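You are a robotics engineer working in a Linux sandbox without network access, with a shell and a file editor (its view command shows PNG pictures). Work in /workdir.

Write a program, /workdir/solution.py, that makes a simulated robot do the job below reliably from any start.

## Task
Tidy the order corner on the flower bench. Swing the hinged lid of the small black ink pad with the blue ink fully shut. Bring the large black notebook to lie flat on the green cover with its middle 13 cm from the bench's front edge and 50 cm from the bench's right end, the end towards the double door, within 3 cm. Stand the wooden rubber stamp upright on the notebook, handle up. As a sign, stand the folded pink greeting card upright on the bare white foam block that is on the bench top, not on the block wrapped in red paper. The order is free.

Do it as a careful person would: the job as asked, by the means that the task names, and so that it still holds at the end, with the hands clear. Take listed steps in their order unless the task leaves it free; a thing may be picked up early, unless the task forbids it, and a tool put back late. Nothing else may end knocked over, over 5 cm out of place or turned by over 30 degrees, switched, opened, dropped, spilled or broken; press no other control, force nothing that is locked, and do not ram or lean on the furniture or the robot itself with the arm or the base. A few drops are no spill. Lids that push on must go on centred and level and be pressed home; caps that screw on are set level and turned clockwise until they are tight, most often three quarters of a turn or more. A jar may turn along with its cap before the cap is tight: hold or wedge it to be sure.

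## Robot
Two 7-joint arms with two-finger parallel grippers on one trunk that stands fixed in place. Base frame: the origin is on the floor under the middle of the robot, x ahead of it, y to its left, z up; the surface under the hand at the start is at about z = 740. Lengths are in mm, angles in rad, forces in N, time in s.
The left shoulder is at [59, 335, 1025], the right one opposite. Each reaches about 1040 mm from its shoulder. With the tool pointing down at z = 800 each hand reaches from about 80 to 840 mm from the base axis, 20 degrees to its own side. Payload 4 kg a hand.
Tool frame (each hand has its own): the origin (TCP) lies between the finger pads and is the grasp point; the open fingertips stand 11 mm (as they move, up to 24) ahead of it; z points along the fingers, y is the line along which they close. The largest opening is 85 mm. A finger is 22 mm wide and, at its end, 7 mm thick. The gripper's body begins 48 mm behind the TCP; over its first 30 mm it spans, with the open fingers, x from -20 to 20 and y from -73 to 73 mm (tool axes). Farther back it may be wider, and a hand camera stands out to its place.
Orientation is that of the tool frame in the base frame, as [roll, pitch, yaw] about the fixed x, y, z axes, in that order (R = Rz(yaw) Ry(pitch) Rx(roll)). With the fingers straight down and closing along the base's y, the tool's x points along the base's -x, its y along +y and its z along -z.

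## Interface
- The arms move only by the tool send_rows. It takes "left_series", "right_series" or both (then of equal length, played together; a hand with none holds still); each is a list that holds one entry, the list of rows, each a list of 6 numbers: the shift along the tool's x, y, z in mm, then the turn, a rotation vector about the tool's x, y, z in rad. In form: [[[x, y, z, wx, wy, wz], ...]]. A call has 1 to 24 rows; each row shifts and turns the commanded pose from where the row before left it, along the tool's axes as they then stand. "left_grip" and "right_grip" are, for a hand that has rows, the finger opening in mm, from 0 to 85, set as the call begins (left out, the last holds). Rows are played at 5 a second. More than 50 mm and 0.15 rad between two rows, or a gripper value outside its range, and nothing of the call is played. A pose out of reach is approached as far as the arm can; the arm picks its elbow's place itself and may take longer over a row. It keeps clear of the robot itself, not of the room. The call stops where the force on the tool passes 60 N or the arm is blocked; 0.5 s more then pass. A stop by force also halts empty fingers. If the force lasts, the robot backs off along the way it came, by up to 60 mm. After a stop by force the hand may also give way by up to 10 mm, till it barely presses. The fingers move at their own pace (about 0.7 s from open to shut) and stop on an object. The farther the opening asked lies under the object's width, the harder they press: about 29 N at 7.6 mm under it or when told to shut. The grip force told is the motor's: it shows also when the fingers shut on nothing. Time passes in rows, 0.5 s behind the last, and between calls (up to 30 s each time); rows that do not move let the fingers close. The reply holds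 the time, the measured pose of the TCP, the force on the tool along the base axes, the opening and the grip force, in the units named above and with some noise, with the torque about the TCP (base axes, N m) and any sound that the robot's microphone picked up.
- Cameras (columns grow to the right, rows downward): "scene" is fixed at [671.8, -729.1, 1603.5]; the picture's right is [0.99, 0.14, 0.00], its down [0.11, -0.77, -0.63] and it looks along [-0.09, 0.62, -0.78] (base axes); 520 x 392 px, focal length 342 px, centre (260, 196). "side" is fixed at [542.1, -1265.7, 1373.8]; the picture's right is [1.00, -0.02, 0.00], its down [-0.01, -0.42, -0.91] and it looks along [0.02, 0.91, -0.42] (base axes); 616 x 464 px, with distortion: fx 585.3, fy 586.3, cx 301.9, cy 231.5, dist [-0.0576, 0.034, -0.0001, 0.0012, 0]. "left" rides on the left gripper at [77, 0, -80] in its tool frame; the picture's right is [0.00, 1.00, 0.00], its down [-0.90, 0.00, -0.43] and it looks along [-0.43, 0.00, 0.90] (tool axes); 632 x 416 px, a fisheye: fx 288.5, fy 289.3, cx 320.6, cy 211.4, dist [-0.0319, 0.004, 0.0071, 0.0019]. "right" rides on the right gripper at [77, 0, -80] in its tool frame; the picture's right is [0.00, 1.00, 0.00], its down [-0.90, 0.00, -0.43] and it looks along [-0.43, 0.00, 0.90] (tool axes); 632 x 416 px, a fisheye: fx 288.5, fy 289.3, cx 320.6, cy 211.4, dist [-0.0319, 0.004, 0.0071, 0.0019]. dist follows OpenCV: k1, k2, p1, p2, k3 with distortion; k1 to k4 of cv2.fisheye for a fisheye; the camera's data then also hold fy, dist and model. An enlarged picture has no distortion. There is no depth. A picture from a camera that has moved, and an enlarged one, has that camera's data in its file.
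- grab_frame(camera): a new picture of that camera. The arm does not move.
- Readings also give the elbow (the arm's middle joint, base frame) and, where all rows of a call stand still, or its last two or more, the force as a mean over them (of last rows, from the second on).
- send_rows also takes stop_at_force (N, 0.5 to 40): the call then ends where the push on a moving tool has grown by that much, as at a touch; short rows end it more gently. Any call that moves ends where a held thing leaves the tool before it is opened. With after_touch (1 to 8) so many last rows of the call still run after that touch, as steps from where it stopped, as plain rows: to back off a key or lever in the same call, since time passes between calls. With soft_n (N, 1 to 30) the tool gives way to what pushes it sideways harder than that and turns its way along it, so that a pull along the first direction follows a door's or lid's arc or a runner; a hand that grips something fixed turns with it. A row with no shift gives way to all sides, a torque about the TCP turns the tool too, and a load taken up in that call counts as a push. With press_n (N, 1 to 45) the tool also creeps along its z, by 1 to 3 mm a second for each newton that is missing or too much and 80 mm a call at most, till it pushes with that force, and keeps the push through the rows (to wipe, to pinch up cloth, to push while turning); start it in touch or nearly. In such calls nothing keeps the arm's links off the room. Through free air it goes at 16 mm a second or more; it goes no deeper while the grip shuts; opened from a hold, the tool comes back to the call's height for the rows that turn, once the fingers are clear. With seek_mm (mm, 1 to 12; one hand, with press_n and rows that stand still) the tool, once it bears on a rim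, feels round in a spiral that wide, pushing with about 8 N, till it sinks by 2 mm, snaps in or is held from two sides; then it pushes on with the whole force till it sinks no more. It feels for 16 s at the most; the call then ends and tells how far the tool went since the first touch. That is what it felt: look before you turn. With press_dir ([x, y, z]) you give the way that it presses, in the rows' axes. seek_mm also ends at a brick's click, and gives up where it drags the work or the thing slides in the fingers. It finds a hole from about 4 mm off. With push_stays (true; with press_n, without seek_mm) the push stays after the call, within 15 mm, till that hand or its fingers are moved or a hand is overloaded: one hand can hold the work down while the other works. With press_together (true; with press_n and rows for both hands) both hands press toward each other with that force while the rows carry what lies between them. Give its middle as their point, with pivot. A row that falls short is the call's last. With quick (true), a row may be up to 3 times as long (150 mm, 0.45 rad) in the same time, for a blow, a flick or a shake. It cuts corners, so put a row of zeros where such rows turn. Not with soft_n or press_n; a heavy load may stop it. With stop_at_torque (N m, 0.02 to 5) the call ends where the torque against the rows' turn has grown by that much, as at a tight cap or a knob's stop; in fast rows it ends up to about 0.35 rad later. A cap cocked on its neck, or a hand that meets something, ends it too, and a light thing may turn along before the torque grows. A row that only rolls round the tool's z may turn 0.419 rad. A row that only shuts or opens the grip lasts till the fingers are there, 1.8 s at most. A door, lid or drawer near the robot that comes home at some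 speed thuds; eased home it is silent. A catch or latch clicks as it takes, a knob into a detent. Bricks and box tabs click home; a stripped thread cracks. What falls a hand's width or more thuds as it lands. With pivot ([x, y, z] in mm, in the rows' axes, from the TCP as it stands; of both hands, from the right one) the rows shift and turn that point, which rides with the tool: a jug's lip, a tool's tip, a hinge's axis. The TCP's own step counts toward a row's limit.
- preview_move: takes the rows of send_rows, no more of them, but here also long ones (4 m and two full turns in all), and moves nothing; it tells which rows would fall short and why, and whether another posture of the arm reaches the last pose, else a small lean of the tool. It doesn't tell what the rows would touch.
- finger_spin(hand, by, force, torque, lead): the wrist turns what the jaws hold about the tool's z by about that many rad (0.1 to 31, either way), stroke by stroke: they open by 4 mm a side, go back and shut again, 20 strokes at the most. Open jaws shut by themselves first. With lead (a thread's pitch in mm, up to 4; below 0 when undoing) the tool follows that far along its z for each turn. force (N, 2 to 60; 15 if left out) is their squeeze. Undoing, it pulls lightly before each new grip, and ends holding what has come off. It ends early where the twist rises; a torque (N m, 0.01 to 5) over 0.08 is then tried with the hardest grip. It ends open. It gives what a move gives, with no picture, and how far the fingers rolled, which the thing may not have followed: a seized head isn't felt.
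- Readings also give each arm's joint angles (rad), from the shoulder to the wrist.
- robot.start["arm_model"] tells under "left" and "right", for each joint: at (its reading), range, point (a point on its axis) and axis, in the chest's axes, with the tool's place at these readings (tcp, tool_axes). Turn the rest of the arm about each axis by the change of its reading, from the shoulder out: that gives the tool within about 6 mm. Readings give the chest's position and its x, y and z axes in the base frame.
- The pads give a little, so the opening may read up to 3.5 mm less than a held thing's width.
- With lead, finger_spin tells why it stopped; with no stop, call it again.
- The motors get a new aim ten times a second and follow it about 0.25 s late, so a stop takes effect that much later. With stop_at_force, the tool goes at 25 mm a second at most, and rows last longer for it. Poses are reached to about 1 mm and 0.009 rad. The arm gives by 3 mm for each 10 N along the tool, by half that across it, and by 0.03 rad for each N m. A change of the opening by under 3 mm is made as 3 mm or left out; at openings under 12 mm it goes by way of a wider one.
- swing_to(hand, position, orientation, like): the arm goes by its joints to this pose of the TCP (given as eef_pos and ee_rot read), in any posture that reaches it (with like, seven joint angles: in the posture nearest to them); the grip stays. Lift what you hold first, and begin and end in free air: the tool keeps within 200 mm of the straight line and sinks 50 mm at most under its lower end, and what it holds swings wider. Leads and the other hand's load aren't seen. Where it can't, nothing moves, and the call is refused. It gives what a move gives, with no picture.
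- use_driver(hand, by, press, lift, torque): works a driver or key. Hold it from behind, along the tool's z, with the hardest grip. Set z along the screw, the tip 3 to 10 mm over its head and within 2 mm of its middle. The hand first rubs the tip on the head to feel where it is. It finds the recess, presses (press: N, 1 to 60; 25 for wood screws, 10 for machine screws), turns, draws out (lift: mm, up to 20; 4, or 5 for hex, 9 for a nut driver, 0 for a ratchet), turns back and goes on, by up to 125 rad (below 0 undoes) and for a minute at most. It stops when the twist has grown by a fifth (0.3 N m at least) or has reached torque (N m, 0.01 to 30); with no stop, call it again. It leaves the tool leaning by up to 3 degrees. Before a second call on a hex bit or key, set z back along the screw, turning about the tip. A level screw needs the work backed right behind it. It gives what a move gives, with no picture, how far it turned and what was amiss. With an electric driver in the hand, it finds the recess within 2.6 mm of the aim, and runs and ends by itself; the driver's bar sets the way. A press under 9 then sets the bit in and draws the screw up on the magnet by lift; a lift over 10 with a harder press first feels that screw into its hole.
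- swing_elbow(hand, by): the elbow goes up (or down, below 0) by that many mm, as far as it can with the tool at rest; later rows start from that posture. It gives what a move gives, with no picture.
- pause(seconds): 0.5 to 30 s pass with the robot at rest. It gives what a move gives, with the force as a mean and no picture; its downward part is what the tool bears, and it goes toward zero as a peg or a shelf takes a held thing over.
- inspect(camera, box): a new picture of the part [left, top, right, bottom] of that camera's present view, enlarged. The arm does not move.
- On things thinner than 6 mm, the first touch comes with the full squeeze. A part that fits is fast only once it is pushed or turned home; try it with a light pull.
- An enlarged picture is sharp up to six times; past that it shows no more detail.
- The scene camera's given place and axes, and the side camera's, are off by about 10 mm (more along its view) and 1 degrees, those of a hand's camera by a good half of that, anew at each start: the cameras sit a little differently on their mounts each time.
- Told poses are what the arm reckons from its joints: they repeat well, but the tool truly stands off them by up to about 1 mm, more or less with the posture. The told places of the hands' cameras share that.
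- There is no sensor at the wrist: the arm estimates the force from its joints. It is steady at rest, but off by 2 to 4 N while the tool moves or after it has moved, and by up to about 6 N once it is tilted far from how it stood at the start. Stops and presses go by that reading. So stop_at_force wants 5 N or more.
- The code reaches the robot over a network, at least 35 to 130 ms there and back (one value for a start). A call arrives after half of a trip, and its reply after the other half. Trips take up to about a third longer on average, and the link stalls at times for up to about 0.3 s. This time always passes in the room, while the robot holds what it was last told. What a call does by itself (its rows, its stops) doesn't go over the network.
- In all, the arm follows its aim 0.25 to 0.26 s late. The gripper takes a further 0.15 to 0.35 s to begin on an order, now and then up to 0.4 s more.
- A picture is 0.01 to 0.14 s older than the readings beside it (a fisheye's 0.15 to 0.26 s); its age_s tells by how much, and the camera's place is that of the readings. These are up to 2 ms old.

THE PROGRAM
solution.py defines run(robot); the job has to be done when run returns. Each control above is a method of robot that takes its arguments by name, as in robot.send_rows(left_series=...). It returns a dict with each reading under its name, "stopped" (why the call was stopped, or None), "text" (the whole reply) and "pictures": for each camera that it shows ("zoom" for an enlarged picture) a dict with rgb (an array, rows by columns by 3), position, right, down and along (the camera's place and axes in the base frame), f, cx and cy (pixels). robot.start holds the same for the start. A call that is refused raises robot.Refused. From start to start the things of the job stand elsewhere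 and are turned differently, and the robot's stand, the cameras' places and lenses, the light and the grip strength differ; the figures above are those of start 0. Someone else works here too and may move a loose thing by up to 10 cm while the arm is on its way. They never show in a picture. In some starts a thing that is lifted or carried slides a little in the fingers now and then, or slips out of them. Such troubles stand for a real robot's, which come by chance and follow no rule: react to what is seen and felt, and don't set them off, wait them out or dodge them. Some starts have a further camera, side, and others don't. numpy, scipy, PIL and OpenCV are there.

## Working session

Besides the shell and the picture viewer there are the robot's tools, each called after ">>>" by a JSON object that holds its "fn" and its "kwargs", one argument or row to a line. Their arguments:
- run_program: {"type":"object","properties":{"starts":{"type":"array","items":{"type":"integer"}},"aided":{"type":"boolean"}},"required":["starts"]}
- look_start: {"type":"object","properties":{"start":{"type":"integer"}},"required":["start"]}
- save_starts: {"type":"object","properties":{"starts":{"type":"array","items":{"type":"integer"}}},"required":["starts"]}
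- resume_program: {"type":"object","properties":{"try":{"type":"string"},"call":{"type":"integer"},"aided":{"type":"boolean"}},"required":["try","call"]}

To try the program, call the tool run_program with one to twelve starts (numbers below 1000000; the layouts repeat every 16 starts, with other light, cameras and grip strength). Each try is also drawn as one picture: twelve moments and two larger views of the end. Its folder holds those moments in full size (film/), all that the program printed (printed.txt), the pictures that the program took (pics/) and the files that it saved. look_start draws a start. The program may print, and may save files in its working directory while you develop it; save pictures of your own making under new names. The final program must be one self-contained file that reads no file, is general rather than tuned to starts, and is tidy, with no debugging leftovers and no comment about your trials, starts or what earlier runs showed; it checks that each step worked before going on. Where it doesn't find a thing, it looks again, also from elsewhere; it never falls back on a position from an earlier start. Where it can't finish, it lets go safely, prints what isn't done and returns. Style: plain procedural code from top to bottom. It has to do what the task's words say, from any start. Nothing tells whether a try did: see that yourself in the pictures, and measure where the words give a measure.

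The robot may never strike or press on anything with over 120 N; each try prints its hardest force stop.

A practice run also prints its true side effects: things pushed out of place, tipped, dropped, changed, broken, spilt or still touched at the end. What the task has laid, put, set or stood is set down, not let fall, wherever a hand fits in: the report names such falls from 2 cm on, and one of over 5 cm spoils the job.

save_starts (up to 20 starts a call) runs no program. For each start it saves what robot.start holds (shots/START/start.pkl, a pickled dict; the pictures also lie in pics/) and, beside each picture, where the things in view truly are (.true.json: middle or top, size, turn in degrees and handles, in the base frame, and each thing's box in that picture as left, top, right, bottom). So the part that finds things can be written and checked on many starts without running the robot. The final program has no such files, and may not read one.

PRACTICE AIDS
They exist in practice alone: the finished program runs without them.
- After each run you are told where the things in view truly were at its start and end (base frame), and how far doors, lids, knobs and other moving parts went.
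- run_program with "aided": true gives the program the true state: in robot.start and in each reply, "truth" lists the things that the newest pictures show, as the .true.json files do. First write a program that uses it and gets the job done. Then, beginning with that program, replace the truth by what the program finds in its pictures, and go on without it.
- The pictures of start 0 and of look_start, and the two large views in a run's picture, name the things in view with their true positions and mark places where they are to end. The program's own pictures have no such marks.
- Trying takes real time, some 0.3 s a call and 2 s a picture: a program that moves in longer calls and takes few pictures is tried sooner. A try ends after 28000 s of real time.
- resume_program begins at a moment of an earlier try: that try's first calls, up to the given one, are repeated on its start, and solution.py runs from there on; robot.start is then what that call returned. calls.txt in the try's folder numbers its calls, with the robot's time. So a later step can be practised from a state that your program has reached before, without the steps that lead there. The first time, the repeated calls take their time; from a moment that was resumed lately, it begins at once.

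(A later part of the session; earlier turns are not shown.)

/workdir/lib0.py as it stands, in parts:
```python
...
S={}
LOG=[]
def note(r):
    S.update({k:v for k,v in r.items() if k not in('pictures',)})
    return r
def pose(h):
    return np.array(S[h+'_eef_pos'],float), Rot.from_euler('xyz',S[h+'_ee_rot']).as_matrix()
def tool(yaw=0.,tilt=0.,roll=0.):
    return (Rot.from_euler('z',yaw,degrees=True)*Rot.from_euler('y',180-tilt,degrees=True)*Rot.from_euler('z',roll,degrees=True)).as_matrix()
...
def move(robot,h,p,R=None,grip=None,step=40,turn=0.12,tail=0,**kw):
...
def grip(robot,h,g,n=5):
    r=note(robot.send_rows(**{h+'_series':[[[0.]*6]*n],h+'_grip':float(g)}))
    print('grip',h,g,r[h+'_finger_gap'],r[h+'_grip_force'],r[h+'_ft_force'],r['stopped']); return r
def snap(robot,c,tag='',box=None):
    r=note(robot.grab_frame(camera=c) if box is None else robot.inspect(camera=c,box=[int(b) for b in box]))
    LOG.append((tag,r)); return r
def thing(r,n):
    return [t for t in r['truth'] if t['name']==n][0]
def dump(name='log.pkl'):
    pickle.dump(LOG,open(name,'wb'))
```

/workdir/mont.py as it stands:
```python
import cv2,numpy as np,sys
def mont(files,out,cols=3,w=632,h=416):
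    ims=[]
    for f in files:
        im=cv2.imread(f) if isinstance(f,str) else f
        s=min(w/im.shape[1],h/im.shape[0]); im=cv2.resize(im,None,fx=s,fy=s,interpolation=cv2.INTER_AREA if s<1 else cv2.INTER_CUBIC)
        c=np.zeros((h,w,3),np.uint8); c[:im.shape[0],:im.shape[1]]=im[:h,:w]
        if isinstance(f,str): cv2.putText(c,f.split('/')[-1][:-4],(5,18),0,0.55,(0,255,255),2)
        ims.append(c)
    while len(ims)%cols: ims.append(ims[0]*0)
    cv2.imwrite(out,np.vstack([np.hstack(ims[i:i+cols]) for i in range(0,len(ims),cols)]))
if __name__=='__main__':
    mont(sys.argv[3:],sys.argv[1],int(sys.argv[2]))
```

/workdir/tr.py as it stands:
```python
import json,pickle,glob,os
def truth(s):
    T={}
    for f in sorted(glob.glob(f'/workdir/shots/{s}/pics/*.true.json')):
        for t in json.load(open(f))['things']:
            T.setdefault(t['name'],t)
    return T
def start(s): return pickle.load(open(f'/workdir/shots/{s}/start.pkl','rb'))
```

View /workdir/v/a.png

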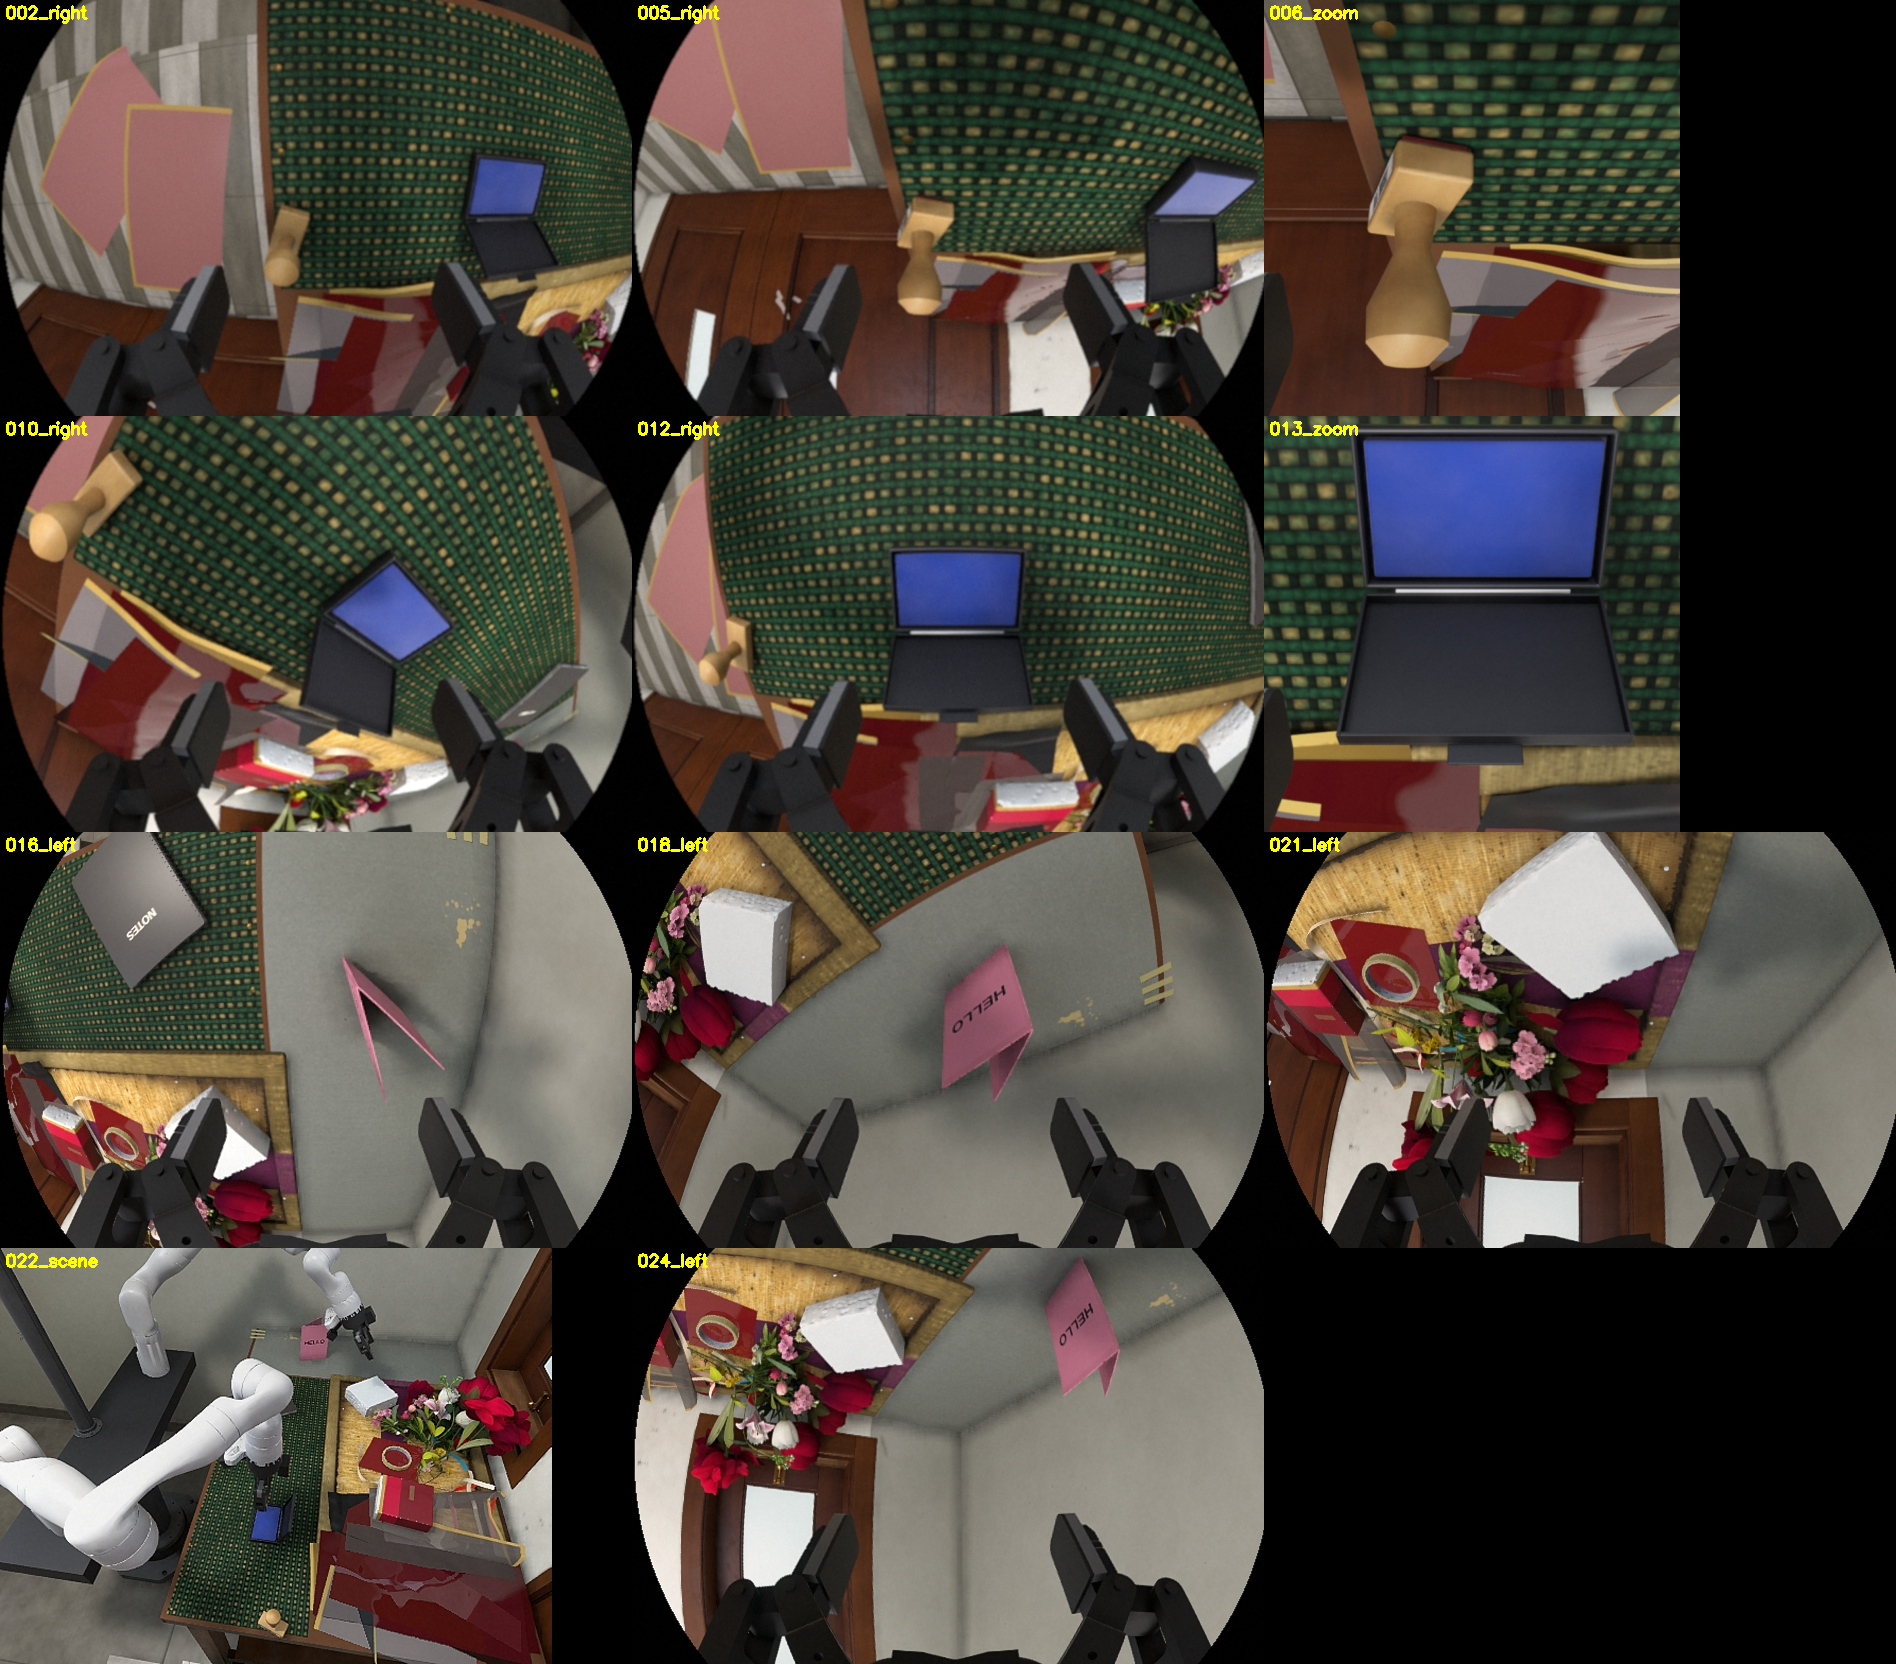

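```bash
cd /workdir; cat > cam.py <<'E'
import numpy as np, cv2
def project(c,P):
    P=np.asarray(P,float); d=P-c['position']
    x,y,z=d@c['right'],d@c['down'],d@c['along']
    k=c.get('dist')
    if c.get('model')=='fisheye':
        r=np.hypot(x,y)+1e-9; t=np.arctan2(r,z); s=t*(1+k[0]*t**2+k[1]*t**4+k[2]*t**6+k[3]*t**8)/r
        u,v=x*s,y*s
    else:
        z=np.maximum(z,1e-6); u,v=x/z,y/z
        if k is not None:
            r2=np.minimum(u*u+v*v,1.5); g=1+k[0]*r2+k[1]*r2**2+k[4]*r2**3
            u,v=u*g+2*k[2]*u*v+k[3]*(r2+2*u*u),v*g+k[2]*(r2+2*v*v)+2*k[3]*u*v
    return np.stack([c['cx']+c['f']*u,c['cy']+c.get('fy',c['f'])*v],-1)
def rays(c,uv):
    uv=np.asarray(uv,float); u=(uv[...,0]-c['cx'])/c['f']; v=(uv[...,1]-c['cy'])/c.get('fy',c['f'])
    k=c.get('dist')
    if c.get('model')=='fisheye':
        r=np.hypot(u,v)+1e-9; t=r.copy()
        for _ in range(8): t=r/(1+k[0]*t**2+k[1]*t**4+k[2]*t**6+k[3]*t**8)
        x,y,z=u/r*np.sin(t),v/r*np.sin(t),np.cos(t)
    else:
        x,y=u,v
        if k is not None:
            for _ in range(8):
                r2=x*x+y*y; g=1+k[0]*r2+k[1]*r2**2+k[4]*r2**3; x,y=u/g,v/g
        z=np.ones_like(x)
    d=x[...,None]*c['right']+y[...,None]*c['down']+z[...,None]*c['along']
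    return d/np.linalg.norm(d,axis=-1,keepdims=True)
def onplane(c,uv,z):
    d=rays(c,uv); return c['position']+d*((z-c['position'][2])/d[...,2])[...,None]
def ortho(c,z,x0,x1,y0,y1,res=1.):
    X,Y=np.meshgrid(np.arange(x0,x1,res),np.arange(y0,y1,res),indexing='ij')
    uv=project(c,np.stack([X,Y,X*0+z],-1)).astype(np.float32)
    return cv2.remap(c['rgb'],uv[...,0],uv[...,1],cv2.INTER_LINEAR)
E
python3 -c "
from cam import *
import pickle
L=pickle.load(open('runs/002_start0/log.pkl','rb'))
a=ortho(L[0][1]['pictures']['left'],740,340,1040,-200,760); b=ortho(L[0][1]['pictures']['right'],740,340,1040,-600,-200)
c=[r for t,r in L if t=='card'][0]['pictures']['left']
im=np.hstack([b,a]); im[:,900:]=ortho(c,740,340,1040,300,760)
for y in range(-600,760,100): cv2.line(im,(y+600,0),(y+600,700),(255,255,0),1); cv2.putText(im,str(y),(y+602,12),0,0.45,(255,255,255),1)
for x in range(400,1040,100): cv2.line(im,(0,x-340),(1360,x-340),(255,255,0),1); cv2.putText(im,str(x),(2,x-342),0,0.45,(255,255,255),1)
cv2.imwrite('v/a.png',im[...,::-1])
from tr import *
from scipy.spatial.transform import Rotation as Rot
for s in range(6):
  d=start(s)
  for h in ['left','right']:
    c=d['pictures'][h]; R=Rot.from_euler('xyz',d[h+'_ee_rot']).as_matrix()
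    print(s,h,np.round(R.T@(c['position']-d[h+'_eef_pos']),1),np.round(R.T@c['along'],3),np.round(R.T@c['right'],3),c['f'],c['cx'],c['cy'],c['dist'])
"
```

```text
0 left [ 76.1  -1.1 -79.9] [-0.432 -0.     0.902] [0. 1. 0.] 288.5 320.6 211.4 [-0.0319  0.004   0.0071  0.0019]
0 right [ 77.3   0.4 -80. ] [-0.431  0.001  0.902] [ 0.001  1.    -0.001] 288.5 320.6 211.4 [-0.0319  0.004   0.0071  0.0019]
1 left [ 75.7   0.1 -79.8] [-0.432  0.001  0.902] [-0.001  1.    -0.001] 288.5 320.6 211.4 [-0.0319  0.004   0.0071  0.0019]
1 right [ 77.5  -0.3 -79.6] [-0.433  0.001  0.901] [-0.001  1.    -0.002] 288.5 320.6 211.4 [-0.0319  0.004   0.0071  0.0019]
2 left [ 78.   -0.8 -79.9] [-0.429 -0.001  0.903] [-0.001  1.     0.   ] 288.5 320.6 211.4 [-0.0319  0.004   0.0071  0.0019]
2 right [ 76.4   0.2 -79.9] [-0.429 -0.001  0.903] [-0.     1.     0.001] 288.5 320.6 211.4 [-0.0319  0.004   0.0071  0.0019]
3 left [ 76.5   1.3 -80. ] [-0.429 -0.001  0.903] [-0.001  1.     0.001] 288.5 320.6 211.4 [-0.0319  0.004   0.0071  0.0019]
3 right [ 76.6  -0.7 -80.2] [-0.428 -0.     0.904] [-0.001  1.     0.   ] 288.5 320.6 211.4 [-0.0319  0.004   0.0071  0.0019]
4 left [ 75.1   0.1 -79.8] [-0.431  0.002  0.902] [ 0.002  1.    -0.001] 288.5 320.6 211.4 [-0.0319  0.004   0.0071  0.0019]
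4 right [ 77.8  -0.3 -80. ] [-0.431  0.001  0.902] [ 0.     1.    -0.001] 288.5 320.6 211.4 [-0.0319  0.004   0.0071  0.0019]
5 left [ 77.8  -0.9 -79.7] [-0.431  0.     0.903] [ 0.  1. -0.] 288.5 320.6 211.4 [-0.0319  0.004   0.0071  0.0019]
5 right [ 76.8   0.1 -79.7] [-0.43   0.001  0.903] [ 0.     1.    -0.001] 288.5 320.6 211.4 [-0.0319  0.004   0.0071  0.0019]
```

View /workdir/v/a.png

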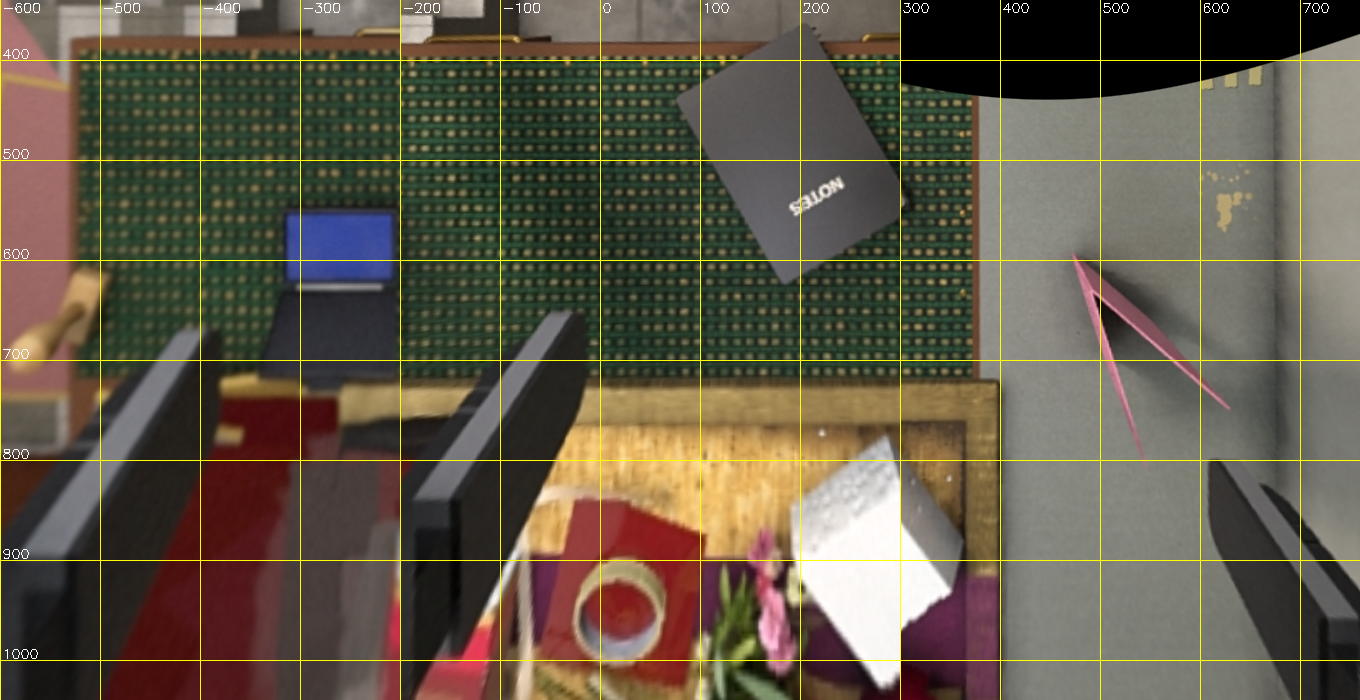

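```bash
cd /workdir; cat > kin.py <<'E'
import numpy as np
from scipy.spatial.transform import Rotation as Rot
def rodr(a,t):
    K=np.array([[0,-a[2],a[1]],[a[2],0,-a[0]],[-a[1],a[0],0]]); return np.eye(3)+np.sin(t)*K+(1-np.cos(t))*K@K
def mk(st,h):
    m=st['arm_model'][h]; C=np.array(st['chest axes']).T; c=np.array(st['chest position'])
    ax=np.array(m['axis'])@C.T; ax/=np.linalg.norm(ax,axis=1,keepdims=True)
    return dict(at=np.array(m['at']),lim=np.array(m['range']),pt=np.array(m['point'])@C.T+c,ax=ax,tcp=C@np.array(m['tcp'])+c,R=Rot.from_matrix(C@np.array(m['tool_axes']).T).as_matrix())
def fk(A,q):
    R=np.eye(3);t=np.zeros(3);P=[];W=[]
    for i in range(7):
        P.append(R@A['pt'][i]+t);W.append(R@A['ax'][i])
        Q=rodr(A['ax'][i],q[i]-A['at'][i]); t=t+R@(A['pt'][i]-Q@A['pt'][i]); R=R@Q
    return R@A['tcp']+t,R@A['R'],np.array(P),np.array(W)
def ik(A,q,p,R,n=30,w=None):
    q=np.array(q,float)
    for _ in range(n):
        p0,R0,P,W=fk(A,q)
        e=np.r_[(p-p0)/1000,Rot.from_matrix(R@R0.T).as_rotvec()]
        if np.abs(e).max()<1e-4: break
        J=np.vstack([np.cross(W,p0-P).T/1000,W.T])
        dq=J.T@np.linalg.solve(J@J.T+1e-4*np.eye(6),e)
        q+=dq*min(1,0.3/np.abs(dq).max())
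    return q,np.abs(e).max()
E
python3 -c "
from kin import *
import pickle,re
L=pickle.load(open('runs/002_start0/log.pkl','rb')); st=L[0][1]
cur={h:np.array(st[h+'_joint angles']) for h in('left','right')}
for l in open('runs/002_start0/printed.txt'):
    if not l.startswith('t='): continue
    h=l.split()[1]; A=mk(st,h); q1=np.array(eval(l.split(' q ')[1].split(' elb')[0])); q=cur[h]
    p0,R0,_,_=fk(A,q); p1,R1,P,_=fk(A,q1)
    w=Rot.from_matrix(R0.T@R1).as_rotvec()
    for s in np.linspace(0,1,20): q,e=ik(A,q,p0+s*(p1-p0),R0@Rot.from_rotvec(s*w).as_matrix())
    print(h,l.split(' at ')[1].split('dR')[0],p1.round(1),'\n  real',q1,P[3].round(),'\n  pred',q.round(3),fk(A,q)[2][3].round())
    cur[h]=q1
"
```

```text
right [ 561.3 -470.   930.2]  [ 560.9 -469.9  930.3] 
  real [-0.738  0.757 -0.866  1.395  0.579  1.253  2.971] [ 266. -528. 1334.] 
  pred [-0.647  0.692 -0.664  1.399  0.431  1.198  3.08 ] [ 268. -496. 1352.]
right [ 539.  -480.8  830.8]  [ 538.3 -481.   830.6] 
  real [-0.417  0.569  0.065  2.217  0.972 -0.354  2.587] [ 265. -427. 1379.] 
  pred [-0.486  0.571 -0.028  2.215  0.895 -0.314  2.678] [ 258. -441. 1379.]
right [ 540.3 -400.1  899.8]  [ 540.3 -400.2  900.2] 
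  real [-0.714  0.798 -1.019  1.566  0.716  1.194  2.688] [ 279. -531. 1323.] 
  pred [-0.707  0.789 -1.     1.566  0.702  1.185  2.699] [ 279. -528. 1325.]
right [ 578.1 -361.9  873.9]  [ 577.8 -362.4  874.1] 
  real [-0.745  1.738 -2.255  1.665  1.644  1.915  3.06 ] [ 355. -624.  960.] 
  pred [-0.922  1.03  -1.294  1.659  0.866  0.972  3.394] [ 268. -621. 1247.]
right [ 580.1 -260.2  900.8]  [ 579.9 -260.2  900.8] 
  real [-0.457  1.288 -1.712  1.415  1.312  1.754  2.14 ] [ 415. -519. 1149.] 
  pred [-0.363  1.527 -2.089  1.419  1.611  2.095  2.085] [ 447. -493. 1049.]
left [ 619.6  448.4 1000.8]  [ 619.5  449.1 1001.1] 
  real [-0.524  0.768 -0.726  1.028  0.482  1.497  3.058] [ 307.  481. 1331.] 
  pred [-0.446  0.723 -0.521  1.033  0.339  1.461  3.142] [ 307.  455. 1343.]
left [619.8 401.5 998.1]  [620.8 401.2 998.7] 
  real [-0.194  0.555 -0.393  1.368  0.579  1.169  1.754] [ 275.  378. 1384.] 
  pred [-0.196  0.556 -0.397  1.368  0.581  1.17   1.752] [ 275.  378. 1384.]
left [820.2 280.2 951. ]  [820.9 280.4 951.9] 
  real [-0.209  0.864 -0.628  1.171  0.838  0.707  2.536] [ 369.  402. 1301.] 
  pred [-0.211  0.865 -0.634  1.171  0.844  0.709  2.533] [ 370.  403. 1301.]
left [ 600.4  300.  1050.2]  [ 600.3  300.2 1050. ] 
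  real [ 0.237  0.272 -0.215  1.922  1.223  0.782  1.344] [ 170.  309. 1431.] 
  pred [ 0.233  0.272 -0.22   1.922  1.224  0.783  1.343] [ 170.  309. 1431.]
```

```bash
cd /workdir; cat > ex2.py <<'E'
def tr(robot,names,c='scene',tag=''):
    r=snap(robot,c,tag)
    for t in r['truth']:
        if t['name'] in names: print('   TRUE',{k:v for k,v in t.items() if k in('name','centre','yaw','tilt','now','foot_top_z','size')})
def run(robot):
    note(robot.start); LOG.append(('start',robot.start))
    D=tool()
    # touch table
    move(robot,'right',[470,-260,790],D,grip=0)
    move(robot,'right',[470,-260,745],D,step=3,stop_at_force=6)
    print(note(robot.pause(seconds=0.6))['right_ft_force'],S['right_eef_pos'])
    move(robot,'right',[470,-260,790],D,grip=85)
    move(robot,'right',[470,-260,735],D,step=3,stop_at_force=6)
    print(note(robot.pause(seconds=0.6))['right_ft_force'],S['right_eef_pos'])
    move(robot,'right',[470,-260,900],D,grip=0)
    # lid
    move(robot,'right',[680,-260,900],D)
    move(robot,'right',[680,-260,754+52+24],D)
    tr(robot,['ink pad lid','ink pad'],'right')
    for x,z in [(640,52),(615,52),(595,50),(580,42),(570,28),(565,16)]:
        move(robot,'right',[x,-260,754+z+24],D,step=6)
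        tr(robot,['ink pad lid','ink pad'])
    move(robot,'right',[565,-260,754+24],D,step=2,stop_at_force=8)
    tr(robot,['ink pad lid','ink pad'])
    move(robot,'right',[580,-260,900],D,grip=85)
    tr(robot,['ink pad lid','ink pad'],'right')
    # card
    c=np.array([633,514,0.]); a=np.radians(17); u=np.array([np.cos(a),np.sin(a),0]); n=np.array([np.sin(a),-np.cos(a),0])
    g=c+n*27+u*25+[0,0,875]
    R=tool(17,35)
    move(robot,'left',[520,350,1020],R,grip=24)
    move(robot,'left',g-R[:,2]*70,R)
    tr(robot,['greeting card'],'left')
    move(robot,'left',g,R,step=15)
    tr(robot,['greeting card'],'left')
    grip(robot,'left',0)
    tr(robot,['greeting card'],'left')
    move(robot,'left',g+[0,0,70],R,step=15)
    tr(robot,['greeting card'],'left')
    g2=np.array([859,276,0])+n*22+u*22+[0,0,875+46]
    move(robot,'left',g2+[0,0,24],R,step=25)
    tr(robot,['greeting card'],'left')
    move(robot,'left',g2+[0,0,1],R,step=5,tail=3)
    tr(robot,['greeting card'],'left')
    move(robot,'left',g2+[0,0,-3],R,step=1,tail=3)
    tr(robot,['greeting card'],'left')
    grip(robot,'left',22)
    tr(robot,['greeting card'],'left')
    move(robot,'left',g2-R[:,2]*70,R,step=15)
    tr(robot,['greeting card'],'left')
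    # notebook
    move(robot,'left',[485,197,900],D,grip=60)
    move(robot,'left',[485,197,790],D)
    move(robot,'left',[485,197,755],D,step=3,stop_at_force=6)
    p,_=pose('left')
    move(robot,'left',p+[13,-115,0],D,step=10,press_n=10)
    tr(robot,['notebook'])
    p,_=pose('left')
    move(robot,'left',p+[14,-116,0],D,step=10,press_n=10)
    tr(robot,['notebook'])
    p,_=pose('left')
    move(robot,'left',p+[0,0,100],D)
    move(robot,'left',[450,250,1000],D)
    # stamp
    R=tool(-20,0)
    move(robot,'right',[636,-507,880],R)
    tr(robot,['rubber stamp'],'right')
    move(robot,'right',[636,-507,803],R,step=15,grip=60)
    grip(robot,'right',0)
    tr(robot,['rubber stamp'],'right')
    move(robot,'right',[636,-507,850],R,step=15)
    tr(robot,['rubber stamp'],'right')
    move(robot,'right',[512,-34,850],R,step=25)
    tr(robot,['rubber stamp'],'right')
    move(robot,'right',[512,-34,805],R,step=3,stop_at_force=5)
    tr(robot,['rubber stamp'],'right')
    grip(robot,'right',60)
    move(robot,'right',[512,-34,930],R,step=15)
    tr(robot,['rubber stamp','notebook'],'right')
    dump()
E
cat lib0.py ex2.py > solution.py
```

```text
(no output)
```

>>> {"fn": "run_program", "kwargs": {
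  "starts": [0],
  "aided": true
}}

```text
start 0: the program ran to its end; ended at 96 s after 69 calls; force stops 0; side effects: none; picture: runs/003_start0/film.png
truly, at the start (base frame, mm): ink pad lid middle [636.0, -260.0, 788.0], turned to 110.2 degrees (shut 0.0, open 150.0); notebook middle [485.0, 197.0, 746.0], turned -60.0 degrees; green bench cover top [512.0, -74.0, 740.0], turned -90.0 degrees; rubber stamp middle [636.0, -507.0, 779.0], turned -19.0 degrees; greeting card middle [633.0, 514.0, 814.0], turned 17.0 degrees; foam block middle [859.0, 276.0, 763.0], turned -54.0 degrees; ink pad middle [580.0, -260.0, 747.0], turned 0.0 degrees
truly, at the end (base frame, mm): ink pad lid middle [578.0, -260.0, 760.0], turned to -0.0 degrees (shut 0.0, open 150.0); notebook middle [512.0, -5.0, 746.0], turned -39.0 degrees; green bench cover top [512.0, -74.0, 740.0], turned -90.0 degrees; rubber stamp middle [510.0, -35.0, 792.0], turned -19.0 degrees; greeting card middle [707.0, 433.0, 814.0], turned 20.0 degrees; foam block middle [859.0, 276.0, 763.0], turned -54.0 degrees; ink pad middle [579.0, -260.0, 747.0], turned 0.0 degrees; black paper offcut middle [807.0, -197.0, 744.0], its own corners [[733.0, -140.0, 756.0], [750.0, -255.0, 751.0], [875.0, -279.0, 741.0], [869.0, -115.0, 740.0]], 100% lying open; foam crumb middle [768.0, 221.0, 741.0], turned 110.0 degrees; short maroon offcut middle [836.0, -209.0, 742.0], its own corners [[795.0, -181.0, 742.0], [780.0, -256.0, 748.0], [891.0, -284.0, 741.0], [878.0, -115.0, 740.0]], 100% lying open
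truly, parts that move: ink pad lid turns from 0 (shut) to 150 (open) degrees: 110.2 at the start, -0 to 110.2 on the way, -0 at the end; tool drawer slides from 0 (shut) to 300 (open) mm: 0 at the start, 0 to 0 on the way, 0 at the end; ribbon drawer slides from 0 (shut) to 300 (open) mm: 0 at the start, 0 to 0 on the way, 0 at the end
b [355.1, -522.9, 1254.1]
   TEXT ["right joints allow a turn about the tool's z of: [6.283, -0.524]"]
grip right 0 31.6 29.1 [0.0, -0.1, -0.3] None
   TRUE {'name': 'rubber stamp', 'centre': [636.0, -507.0, 779.0], 'size': [62.0, 32.0, 78.0], 'yaw': -19.0, 'tilt': 1, 'foot_top_z': [740.0, 818.0]}
t=83.3 right to [ 636 -507  850] at [ 635.5 -507.6  850. ] dR 0.009 F [-0.1, -0.8, -1.3] gap 31.6 28.8 stop None pics [] q [-0.567, 0.949, -0.593, 1.138, 0.504, 1.197, 2.779] elb [343.2, -518.1, 1272.0]
   TEXT ["right joints allow a turn about the tool's z of: [6.283, -0.349]"]
   TRUE {'name': 'rubber stamp', 'centre': [635.0, -507.0, 826.0], 'size': [62.0, 32.0, 78.0], 'yaw': -19.0, 'tilt': 1, 'foot_top_z': [786.0, 865.0]}
t=88.1 right to [512 -34 850] at [510.  -35.1 847.1] dR 0.006 F [0.9, -1.3, -1.3] gap 31.6 28.7 stop None pics [] q [0.264, 0.819, -0.574, 1.431, 0.48, 1.04, 1.855] elb [356.0, -257.1, 1315.0]
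   TEXT ["right joints allow a turn about the tool's z of: [5.934, -1.571]"]
   TRUE {'name': 'rubber stamp', 'centre': [509.0, -35.0, 823.0], 'size': [62.0, 32.0, 78.0], 'yaw': -19.0, 'tilt': 1, 'foot_top_z': [783.0, 862.0]}
t=91.5 right to [512 -34 805] at [511.1 -33.5 816.4] dR 0.006 F [-0.4, 0.5, 0.5] gap 31.6 28.6 stop stopped in row 13 (right hand): the force on the tool changed by as much as was asked; the commanded pose now lies on the row's line, as far along as the tool got pics [] q [0.278, 0.859, -0.552, 1.461, 0.51, 0.967, 1.829] elb [366.1, -250.0, 1302.0]
   TEXT ["right joints allow a turn about the tool's z of: [5.934, -1.571]", "stopped in row 13 (right hand): the force on the tool changed by as much as was asked; the commanded pose now lies on the row's line, as far along as the tool got"]
   TRUE {'name': 'rubber stamp', 'centre': [510.0, -34.0, 792.0], 'size': [62.0, 32.0, 78.0], 'yaw': -19.0, 'tilt': 1, 'foot_top_z': [753.0, 831.0]}
grip right 60 59.5 0.1 [-0.5, 0.6, 0.2] None
t=95.8 right to [512 -34 930] at [511.8 -34.2 930.2] dR 0.005 F [0.1, -1.0, 0.2] gap 59.5 0.1 stop None pics [] q [0.25, 0.728, -0.621, 1.312, 0.424, 1.236, 1.906] elb [330.1, -268.0, 1341.9]
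   TEXT ["right joints allow a turn about the tool's z of: [5.934, -1.571]"]
   TRUE {'name': 'notebook', 'centre': [512.0, -5.0, 746.0], 'size': [155.0, 210.0, 13.0], 'yaw': -39.0, 'tilt': 0, 'foot_top_z': [740.0, 753.0]}
   TRUE {'name': 'rubber stamp', 'centre': [510.0, -35.0, 792.0], 'size': [62.0, 32.0, 78.0], 'yaw': -19.0, 'tilt': 0, 'foot_top_z': [753.0, 831.0]}
```

```bash
cd /workdir; cat > show.sh <<'E'
grep -v "joints allow a turn about the tool's z of: \[[-0-9., ]*\]\"\]$" $1/printed.txt | sed -e 's/ pics \[\].*//' -e "s/'size': \[[^]]*\], //" -e 's/: the force on the tool changed.*//' | cut -c1-230
E
sh show.sh runs/003_start0 | head -75; ls runs/003_start0/pics/*left.png
```

```text
t=2.5 right to [ 470 -260  790] at [ 470.3 -259.6  789.7] dR 0.005 F [0.5, -0.5, 0.9] gap 0.0 21.4 stop None
t=5.3 right to [ 470 -260  745] at [ 470.6 -258.8  764. ] dR 0.007 F [0.3, 0.4, 0.8] gap 0.0 21.1 stop stopped in row 11 (right hand)
   TEXT ["right joints allow a turn about the tool's z of: [6.283, -1.222]", "stopped in row 11 (right hand)
[-0.4, -0.5, 0.7] [470.6, -259.8, 764.1]
t=7.8 right to [ 470 -260  790] at [ 470.1 -259.4  790.3] dR 0.008 F [0.1, -0.6, 1.3] gap 85.2 0.0 stop None
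t=11.7 right to [ 470 -260  735] at [ 470.3 -260.1  751.3] dR 0.006 F [0.3, -1.2, 0.7] gap 85.2 0.4 stop stopped in row 16 (right hand)
   TEXT ["right joints allow a turn about the tool's z of: [6.283, -1.222]", "stopped in row 16 (right hand)
[0.1, -1.1, 0.3] [470.3, -260.0, 751.3]
t=14.3 right to [ 470 -260  900] at [ 469.1 -259.7  900.2] dR 0.005 F [-0.7, -0.2, 1.2] gap 0.0 23.1 stop None
t=16.3 right to [ 680 -260  900] at [ 680.4 -259.7  898.4] dR 0.008 F [0.8, -2.3, 0.9] gap 0.0 23.2 stop None
t=17.3 right to [ 680 -260  830] at [ 680.1 -259.7  830.7] dR 0.003 F [0.3, -1.1, -0.1] gap 0.0 23.7 stop None
   TRUE {'name': 'ink pad lid', 'centre': [636.0, -260.0, 788.0], 'now': 110.2}
   TRUE {'name': 'ink pad', 'centre': [580.0, -260.0, 747.0], 'yaw': 0.0, 'tilt': 0, 'foot_top_z': [740.0, 754.0]}
t=19.4 right to [ 640 -260  830] at [ 639.8 -260.2  829.1] dR 0.003 F [-1.0, -0.1, 0.0] gap 0.0 19.6 stop None
   TRUE {'name': 'ink pad lid', 'centre': [625.0, -260.0, 792.0], 'now': 92.5}
   TRUE {'name': 'ink pad', 'centre': [580.0, -260.0, 747.0], 'yaw': 0.0, 'tilt': 0, 'foot_top_z': [740.0, 754.0]}
t=21.2 right to [ 615 -260  830] at [ 614.9 -260.5  831. ] dR 0.004 F [-0.9, -0.4, -0.2] gap 0.0 22.5 stop None
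   TRUE {'name': 'ink pad lid', 'centre': [608.0, -260.0, 792.0], 'now': 68.1}
   TRUE {'name': 'ink pad', 'centre': [579.0, -260.0, 747.0], 'yaw': 0.0, 'tilt': 0, 'foot_top_z': [740.0, 754.0]}
t=22.7 right to [ 595 -260  828] at [ 595.3 -259.8  827.7] dR 0.007 F [0.0, 0.4, 0.4] gap 0.0 23.5 stop None
   TRUE {'name': 'ink pad lid', 'centre': [596.0, -260.0, 787.0], 'now': 48.7}
   TRUE {'name': 'ink pad', 'centre': [579.0, -260.0, 747.0], 'yaw': 0.0, 'tilt': 0, 'foot_top_z': [740.0, 754.0]}
t=24.0 right to [ 580 -260  820] at [ 579.7 -260.1  820.2] dR 0.009 F [-0.4, -0.2, -0.1] gap 0.0 24.3 stop None
   TRUE {'name': 'ink pad lid', 'centre': [588.0, -260.0, 780.0], 'now': 33.7}
   TRUE {'name': 'ink pad', 'centre': [579.0, -260.0, 747.0], 'yaw': 0.0, 'tilt': 0, 'foot_top_z': [740.0, 754.0]}
t=25.4 right to [ 570 -260  806] at [ 569.6 -260.   805.4] dR 0.002 F [1.4, -0.1, 0.6] gap 0.0 22.9 stop None
   TRUE {'name': 'ink pad lid', 'centre': [582.0, -260.0, 772.0], 'now': 17.8}
   TRUE {'name': 'ink pad', 'centre': [579.0, -260.0, 747.0], 'yaw': 0.0, 'tilt': 0, 'foot_top_z': [740.0, 754.0]}
t=26.8 right to [ 565 -260  794] at [ 565.2 -260.   794.2] dR 0.002 F [0.1, -0.5, 0.4] gap 0.0 23.6 stop None
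   TRUE {'name': 'ink pad lid', 'centre': [579.0, -260.0, 765.0], 'now': 7.1}
   TRUE {'name': 'ink pad', 'centre': [579.0, -260.0, 747.0], 'yaw': 0.0, 'tilt': 0, 'foot_top_z': [740.0, 754.0]}
t=29.2 right to [ 565 -260  778] at [ 565.6 -259.7  786.2] dR 0.005 F [-0.7, -0.8, 0.6] gap 0.0 19.1 stop stopped in row 8 (right hand)
   TEXT ["right joints allow a turn about the tool's z of: [6.283, -0.873]", 'heard: thud', "stopped in row 8 (right hand)
   TRUE {'name': 'ink pad lid', 'centre': [578.0, -260.0, 760.0], 'now': -0.0}
   TRUE {'name': 'ink pad', 'centre': [579.0, -260.0, 747.0], 'yaw': 0.0, 'tilt': 0, 'foot_top_z': [740.0, 754.0]}
t=31.0 right to [ 580 -260  900] at [ 579.7 -260.3  899.8] dR 0.003 F [-0.6, -1.1, 1.1] gap 85.2 0.1 stop None
   TRUE {'name': 'ink pad lid', 'centre': [578.0, -260.0, 760.0], 'now': -0.0}
   TRUE {'name': 'ink pad', 'centre': [579.0, -260.0, 747.0], 'yaw': 0.0, 'tilt': 0, 'foot_top_z': [740.0, 754.0]}
t=33.0 left to [ 520  350 1020] at [ 519.9  350.1 1020.4] dR 0.004 F [-0.1, -0.3, 1.1] gap 23.6 0.1 stop None
t=34.6 left to [626.4 483.8 932.3] at [626.8 483.6 931.9] dR 0.002 F [0.7, -1.0, 0.9] gap 23.6 0.0 stop None
   TRUE {'name': 'greeting card', 'centre': [633.0, 514.0, 814.0], 'yaw': 17.0, 'tilt': 0, 'foot_top_z': [740.0, 888.0]}
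t=36.4 left to [664.8 495.5 875. ] at [664.6 496.7 876.4] dR 0.002 F [0.4, 0.1, 5.4] gap 23.9 0.4 stop None
   TRUE {'name': 'greeting card', 'centre': [633.0, 513.0, 814.0], 'yaw': 17.0, 'tilt': 0, 'foot_top_z': [740.0, 888.0]}
grip left 0 12.4 28.7 [-0.7, -0.5, 5.7] None
   TRUE {'name': 'greeting card', 'centre': [634.0, 510.0, 815.0], 'yaw': 18.0, 'tilt': 1, 'foot_top_z': [740.0, 889.0]}
t=40.2 left to [664.8 495.5 945. ] at [664.1 494.8 942.6] dR 0.005 F [0.2, -0.5, -0.3] gap 12.1 28.4 stop None
   TRUE {'name': 'greeting card', 'centre': [634.0, 507.0, 879.0], 'yaw': 19.0, 'tilt': 0, 'foot_top_z': [805.0, 954.0]}
t=42.2 left to [886.5 261.4 945. ] at [768.3 387.  943.4] dR 0.006 F [-0.3, -0.3, 0.3] gap 0.0 23.1 stop stopped in row 7 (left hand): the held thing left the tool; the commanded pose is now the measured one
   TEXT ["left joints allow a turn about the tool's z of: [0.873, -6.283]", 'stopped in row 7 (left hand): the held thing left the tool; the commanded pose is now the measured one']
   TRUE {'name': 'greeting card', 'centre': [707.0, 433.0, 814.0], 'yaw': 20.0, 'tilt': 0, 'foot_top_z': [740.0, 888.0]}
t=51.1 left to [886.5 261.4 922. ] at [884.  261.2 922.6] dR 0.004 F [0.3, 0.4, 2.1] gap 0.0 23.2 stop None
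   TRUE {'name': 'greeting card', 'centre': [707.0, 433.0, 814.0], 'yaw': 20.0, 'tilt': 0, 'foot_top_z': [740.0, 888.0]}
t=53.7 left to [886.5 261.4 918. ] at [887.  261.6 917.4] dR 0.004 F [0.9, 0.7, 1.4] gap 0.0 23.1 stop None
   TRUE {'name': 'greeting card', 'centre': [707.0, 433.0, 814.0], 'yaw': 20.0, 'tilt': 0, 'foot_top_z': [740.0, 888.0]}
grip left 22 22.0 0.0 [0.8, 0.7, 1.4] None
   TRUE {'name': 'greeting card', 'centre': [707.0, 433.0, 814.0], 'yaw': 20.0, 'tilt': 0, 'foot_top_z': [740.0, 888.0]}
t=57.5 left to [848.1 249.7 978.3] at [847.6 249.6 978.3] dR 0.005 F [0.6, 0.5, 0.9] gap 22.0 0.0 stop None
   TRUE {'name': 'greeting card', 'centre': [707.0, 433.0, 814.0], 'yaw': 20.0, 'tilt': 0, 'foot_top_z': [740.0, 888.0]}
t=60.4 left to [485 197 900] at [484.9 196.6 900.4] dR 0.006 F [1.4, -1.3, 0.2] gap 60.1 0.1 stop None
t=61.6 left to [485 197 790] at [485.8 195.7 789.9] dR 0.005 F [0.4, -0.2, 1.0] gap 60.1 0.0 stop None
t=64.0 left to [485 197 755] at [485.7 196.8 771.8] dR 0.004 F [0.1, -0.3, 2.4] gap 60.1 0.5 stop stopped in row 9 (left hand)
   TEXT ["left joints allow a turn about the tool's z of: [1.222, -6.283]", "stopped in row 9 (left hand)
t=67.8 left to [498.7  81.8 771.8] at [500.4  80.5 772.8] dR 0.006 F [0.1, 1.2, 11.4] gap 55.5 2.9 stop None
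   TRUE {'name': 'notebook', 'centre': [498.0, 97.0, 746.0], 'yaw': -54.0, 'tilt': 0, 'foot_top_z': [740.0, 753.0]}
t=71.4 left to [514.4 -35.5 772.8] at [514.1 -36.4 772.2] dR 0.005 F [0.9, -0.7, 9.3] gap 57.4 0.1 stop None
   TRUE {'name': 'notebook', 'centre': [512.0, -5.0, 746.0], 'yaw': -39.0, 'tilt': 0, 'foot_top_z': [740.0, 753.0]}
t=73.2 left to [514.1 -36.4 872.2] at [513.7 -34.8 865.8] dR 0.011 F [1.7, -1.6, 0.4] gap 60.5 0.1 stop None
t=75.6 left to [ 450  250 1000] at [449.2 250.6 999.9] dR 0.004 F [1.6, -1.8, 0.9] gap 60.5 0.0 stop None
t=77.7 right to [ 636 -507  880] at [ 635.8 -507.1  879.6] dR 0.004 F [0.0, 0.3, 0.2] gap 85.2 0.1 stop None
   TRUE {'name': 'rubber stamp', 'centre': [636.0, -507.0, 779.0], 'yaw': -19.0, 'tilt': 0, 'foot_top_z': [740.0, 818.0]}
t=79.6 right to [ 636 -507  803] at [ 636.6 -506.6  803.2] dR 0.007 F [0.2, 0.1, -0.4] gap 60.5 0.1 stop None
grip right 0 31.6 29.1 [0.0, -0.1, -0.3] None
   TRUE {'name': 'rubber stamp', 'centre': [636.0, -507.0, 779.0], 'yaw': -19.0, 'tilt': 1, 'foot_top_z': [740.0, 818.0]}
t=83.3 right to [ 636 -507  850] at [ 635.5 -507.6  850. ] dR 0.009 F [-0.1, -0.8, -1.3] gap 31.6 28.8 stop None
   TRUE {'name': 'rubber stamp', 'centre': [635.0, -507.0, 826.0], 'yaw': -19.0, 'tilt': 1, 'foot_top_z': [786.0, 865.0]}
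runs/003_start0/pics/000_left.png
runs/003_start0/pics/033_left.png
runs/003_start0/pics/035_left.png
runs/003_start0/pics/037_left.png
runs/003_start0/pics/040_left.png
runs/003_start0/pics/042_left.png
runs/003_start0/pics/046_left.png
runs/003_start0/pics/049_left.png
runs/003_start0/pics/051_left.png
runs/003_start0/pics/053_left.png
```

```bash
cd /workdir; python3 mont.py v/a.png 2 runs/003_start0/pics/0{33,35,37,40}_left.png
```

```text
(no output)
```

View /workdir/v/a.png

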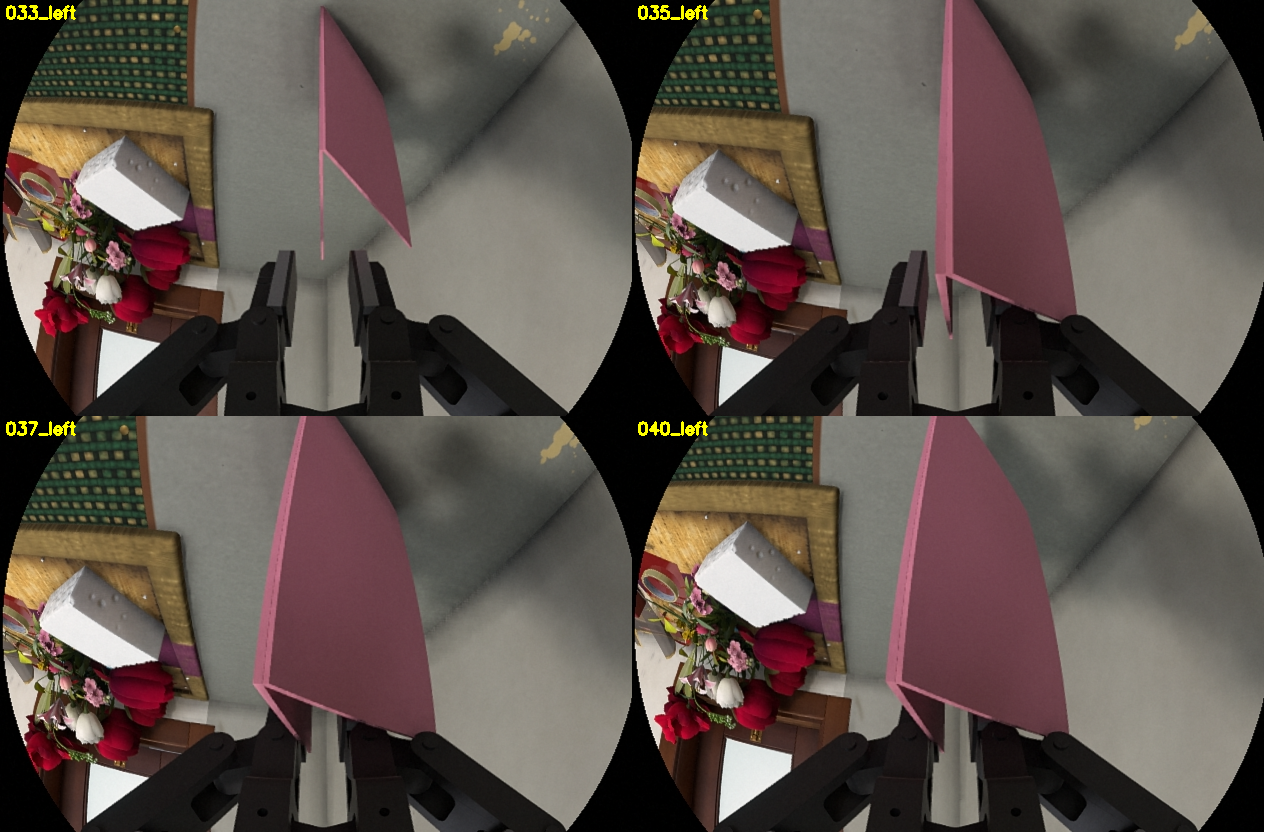

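```bash
cd /workdir; cat > ex3.py <<'E'
def tr(robot,names,c='scene',tag=''):
    r=snap(robot,c,tag)
    for t in r['truth']:
        if t['name'] in names: print('   TRUE',{k:v for k,v in t.items() if k in('name','centre','yaw','tilt','now','foot_top_z','size','handles')})
    return r
def run(robot):
    note(robot.start); LOG.append(('start',robot.start))
    r=robot.start
    move(robot,'right',[480,-100,900],tool(0,0))
    for s,z,tilt in [(52,880,0),(85,880,0),(88,890,35),(75,890,-25),(30,890,0)]:
        t=thing(r,'greeting card')
        c=np.array(t['centre'])*[1,1,0]; a=np.radians(t['yaw']); u=np.array([np.cos(a),np.sin(a),0]); n=np.array([np.sin(a),-np.cos(a),0])
        g=c+n*27+u*(s-52.5)+[0,0,z]
        R=tool(t['yaw'],tilt)
        print('=====',s,z,tilt)
        move(robot,'left',g+[0,0,80],R,grip=16)
        move(robot,'left',g,R,step=4,stop_at_force=6)
        grip(robot,'left',0)
        r=tr(robot,['greeting card'],'left')
        snap(robot,'side','z',[250,60,400,200])
        grip(robot,'left',16)
        move(robot,'left',g+[0,0,80],R,step=15)
        r=tr(robot,['greeting card'],'left')
    dump()
E
cat lib0.py ex3.py > solution.py
```

```text
(no output)
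```

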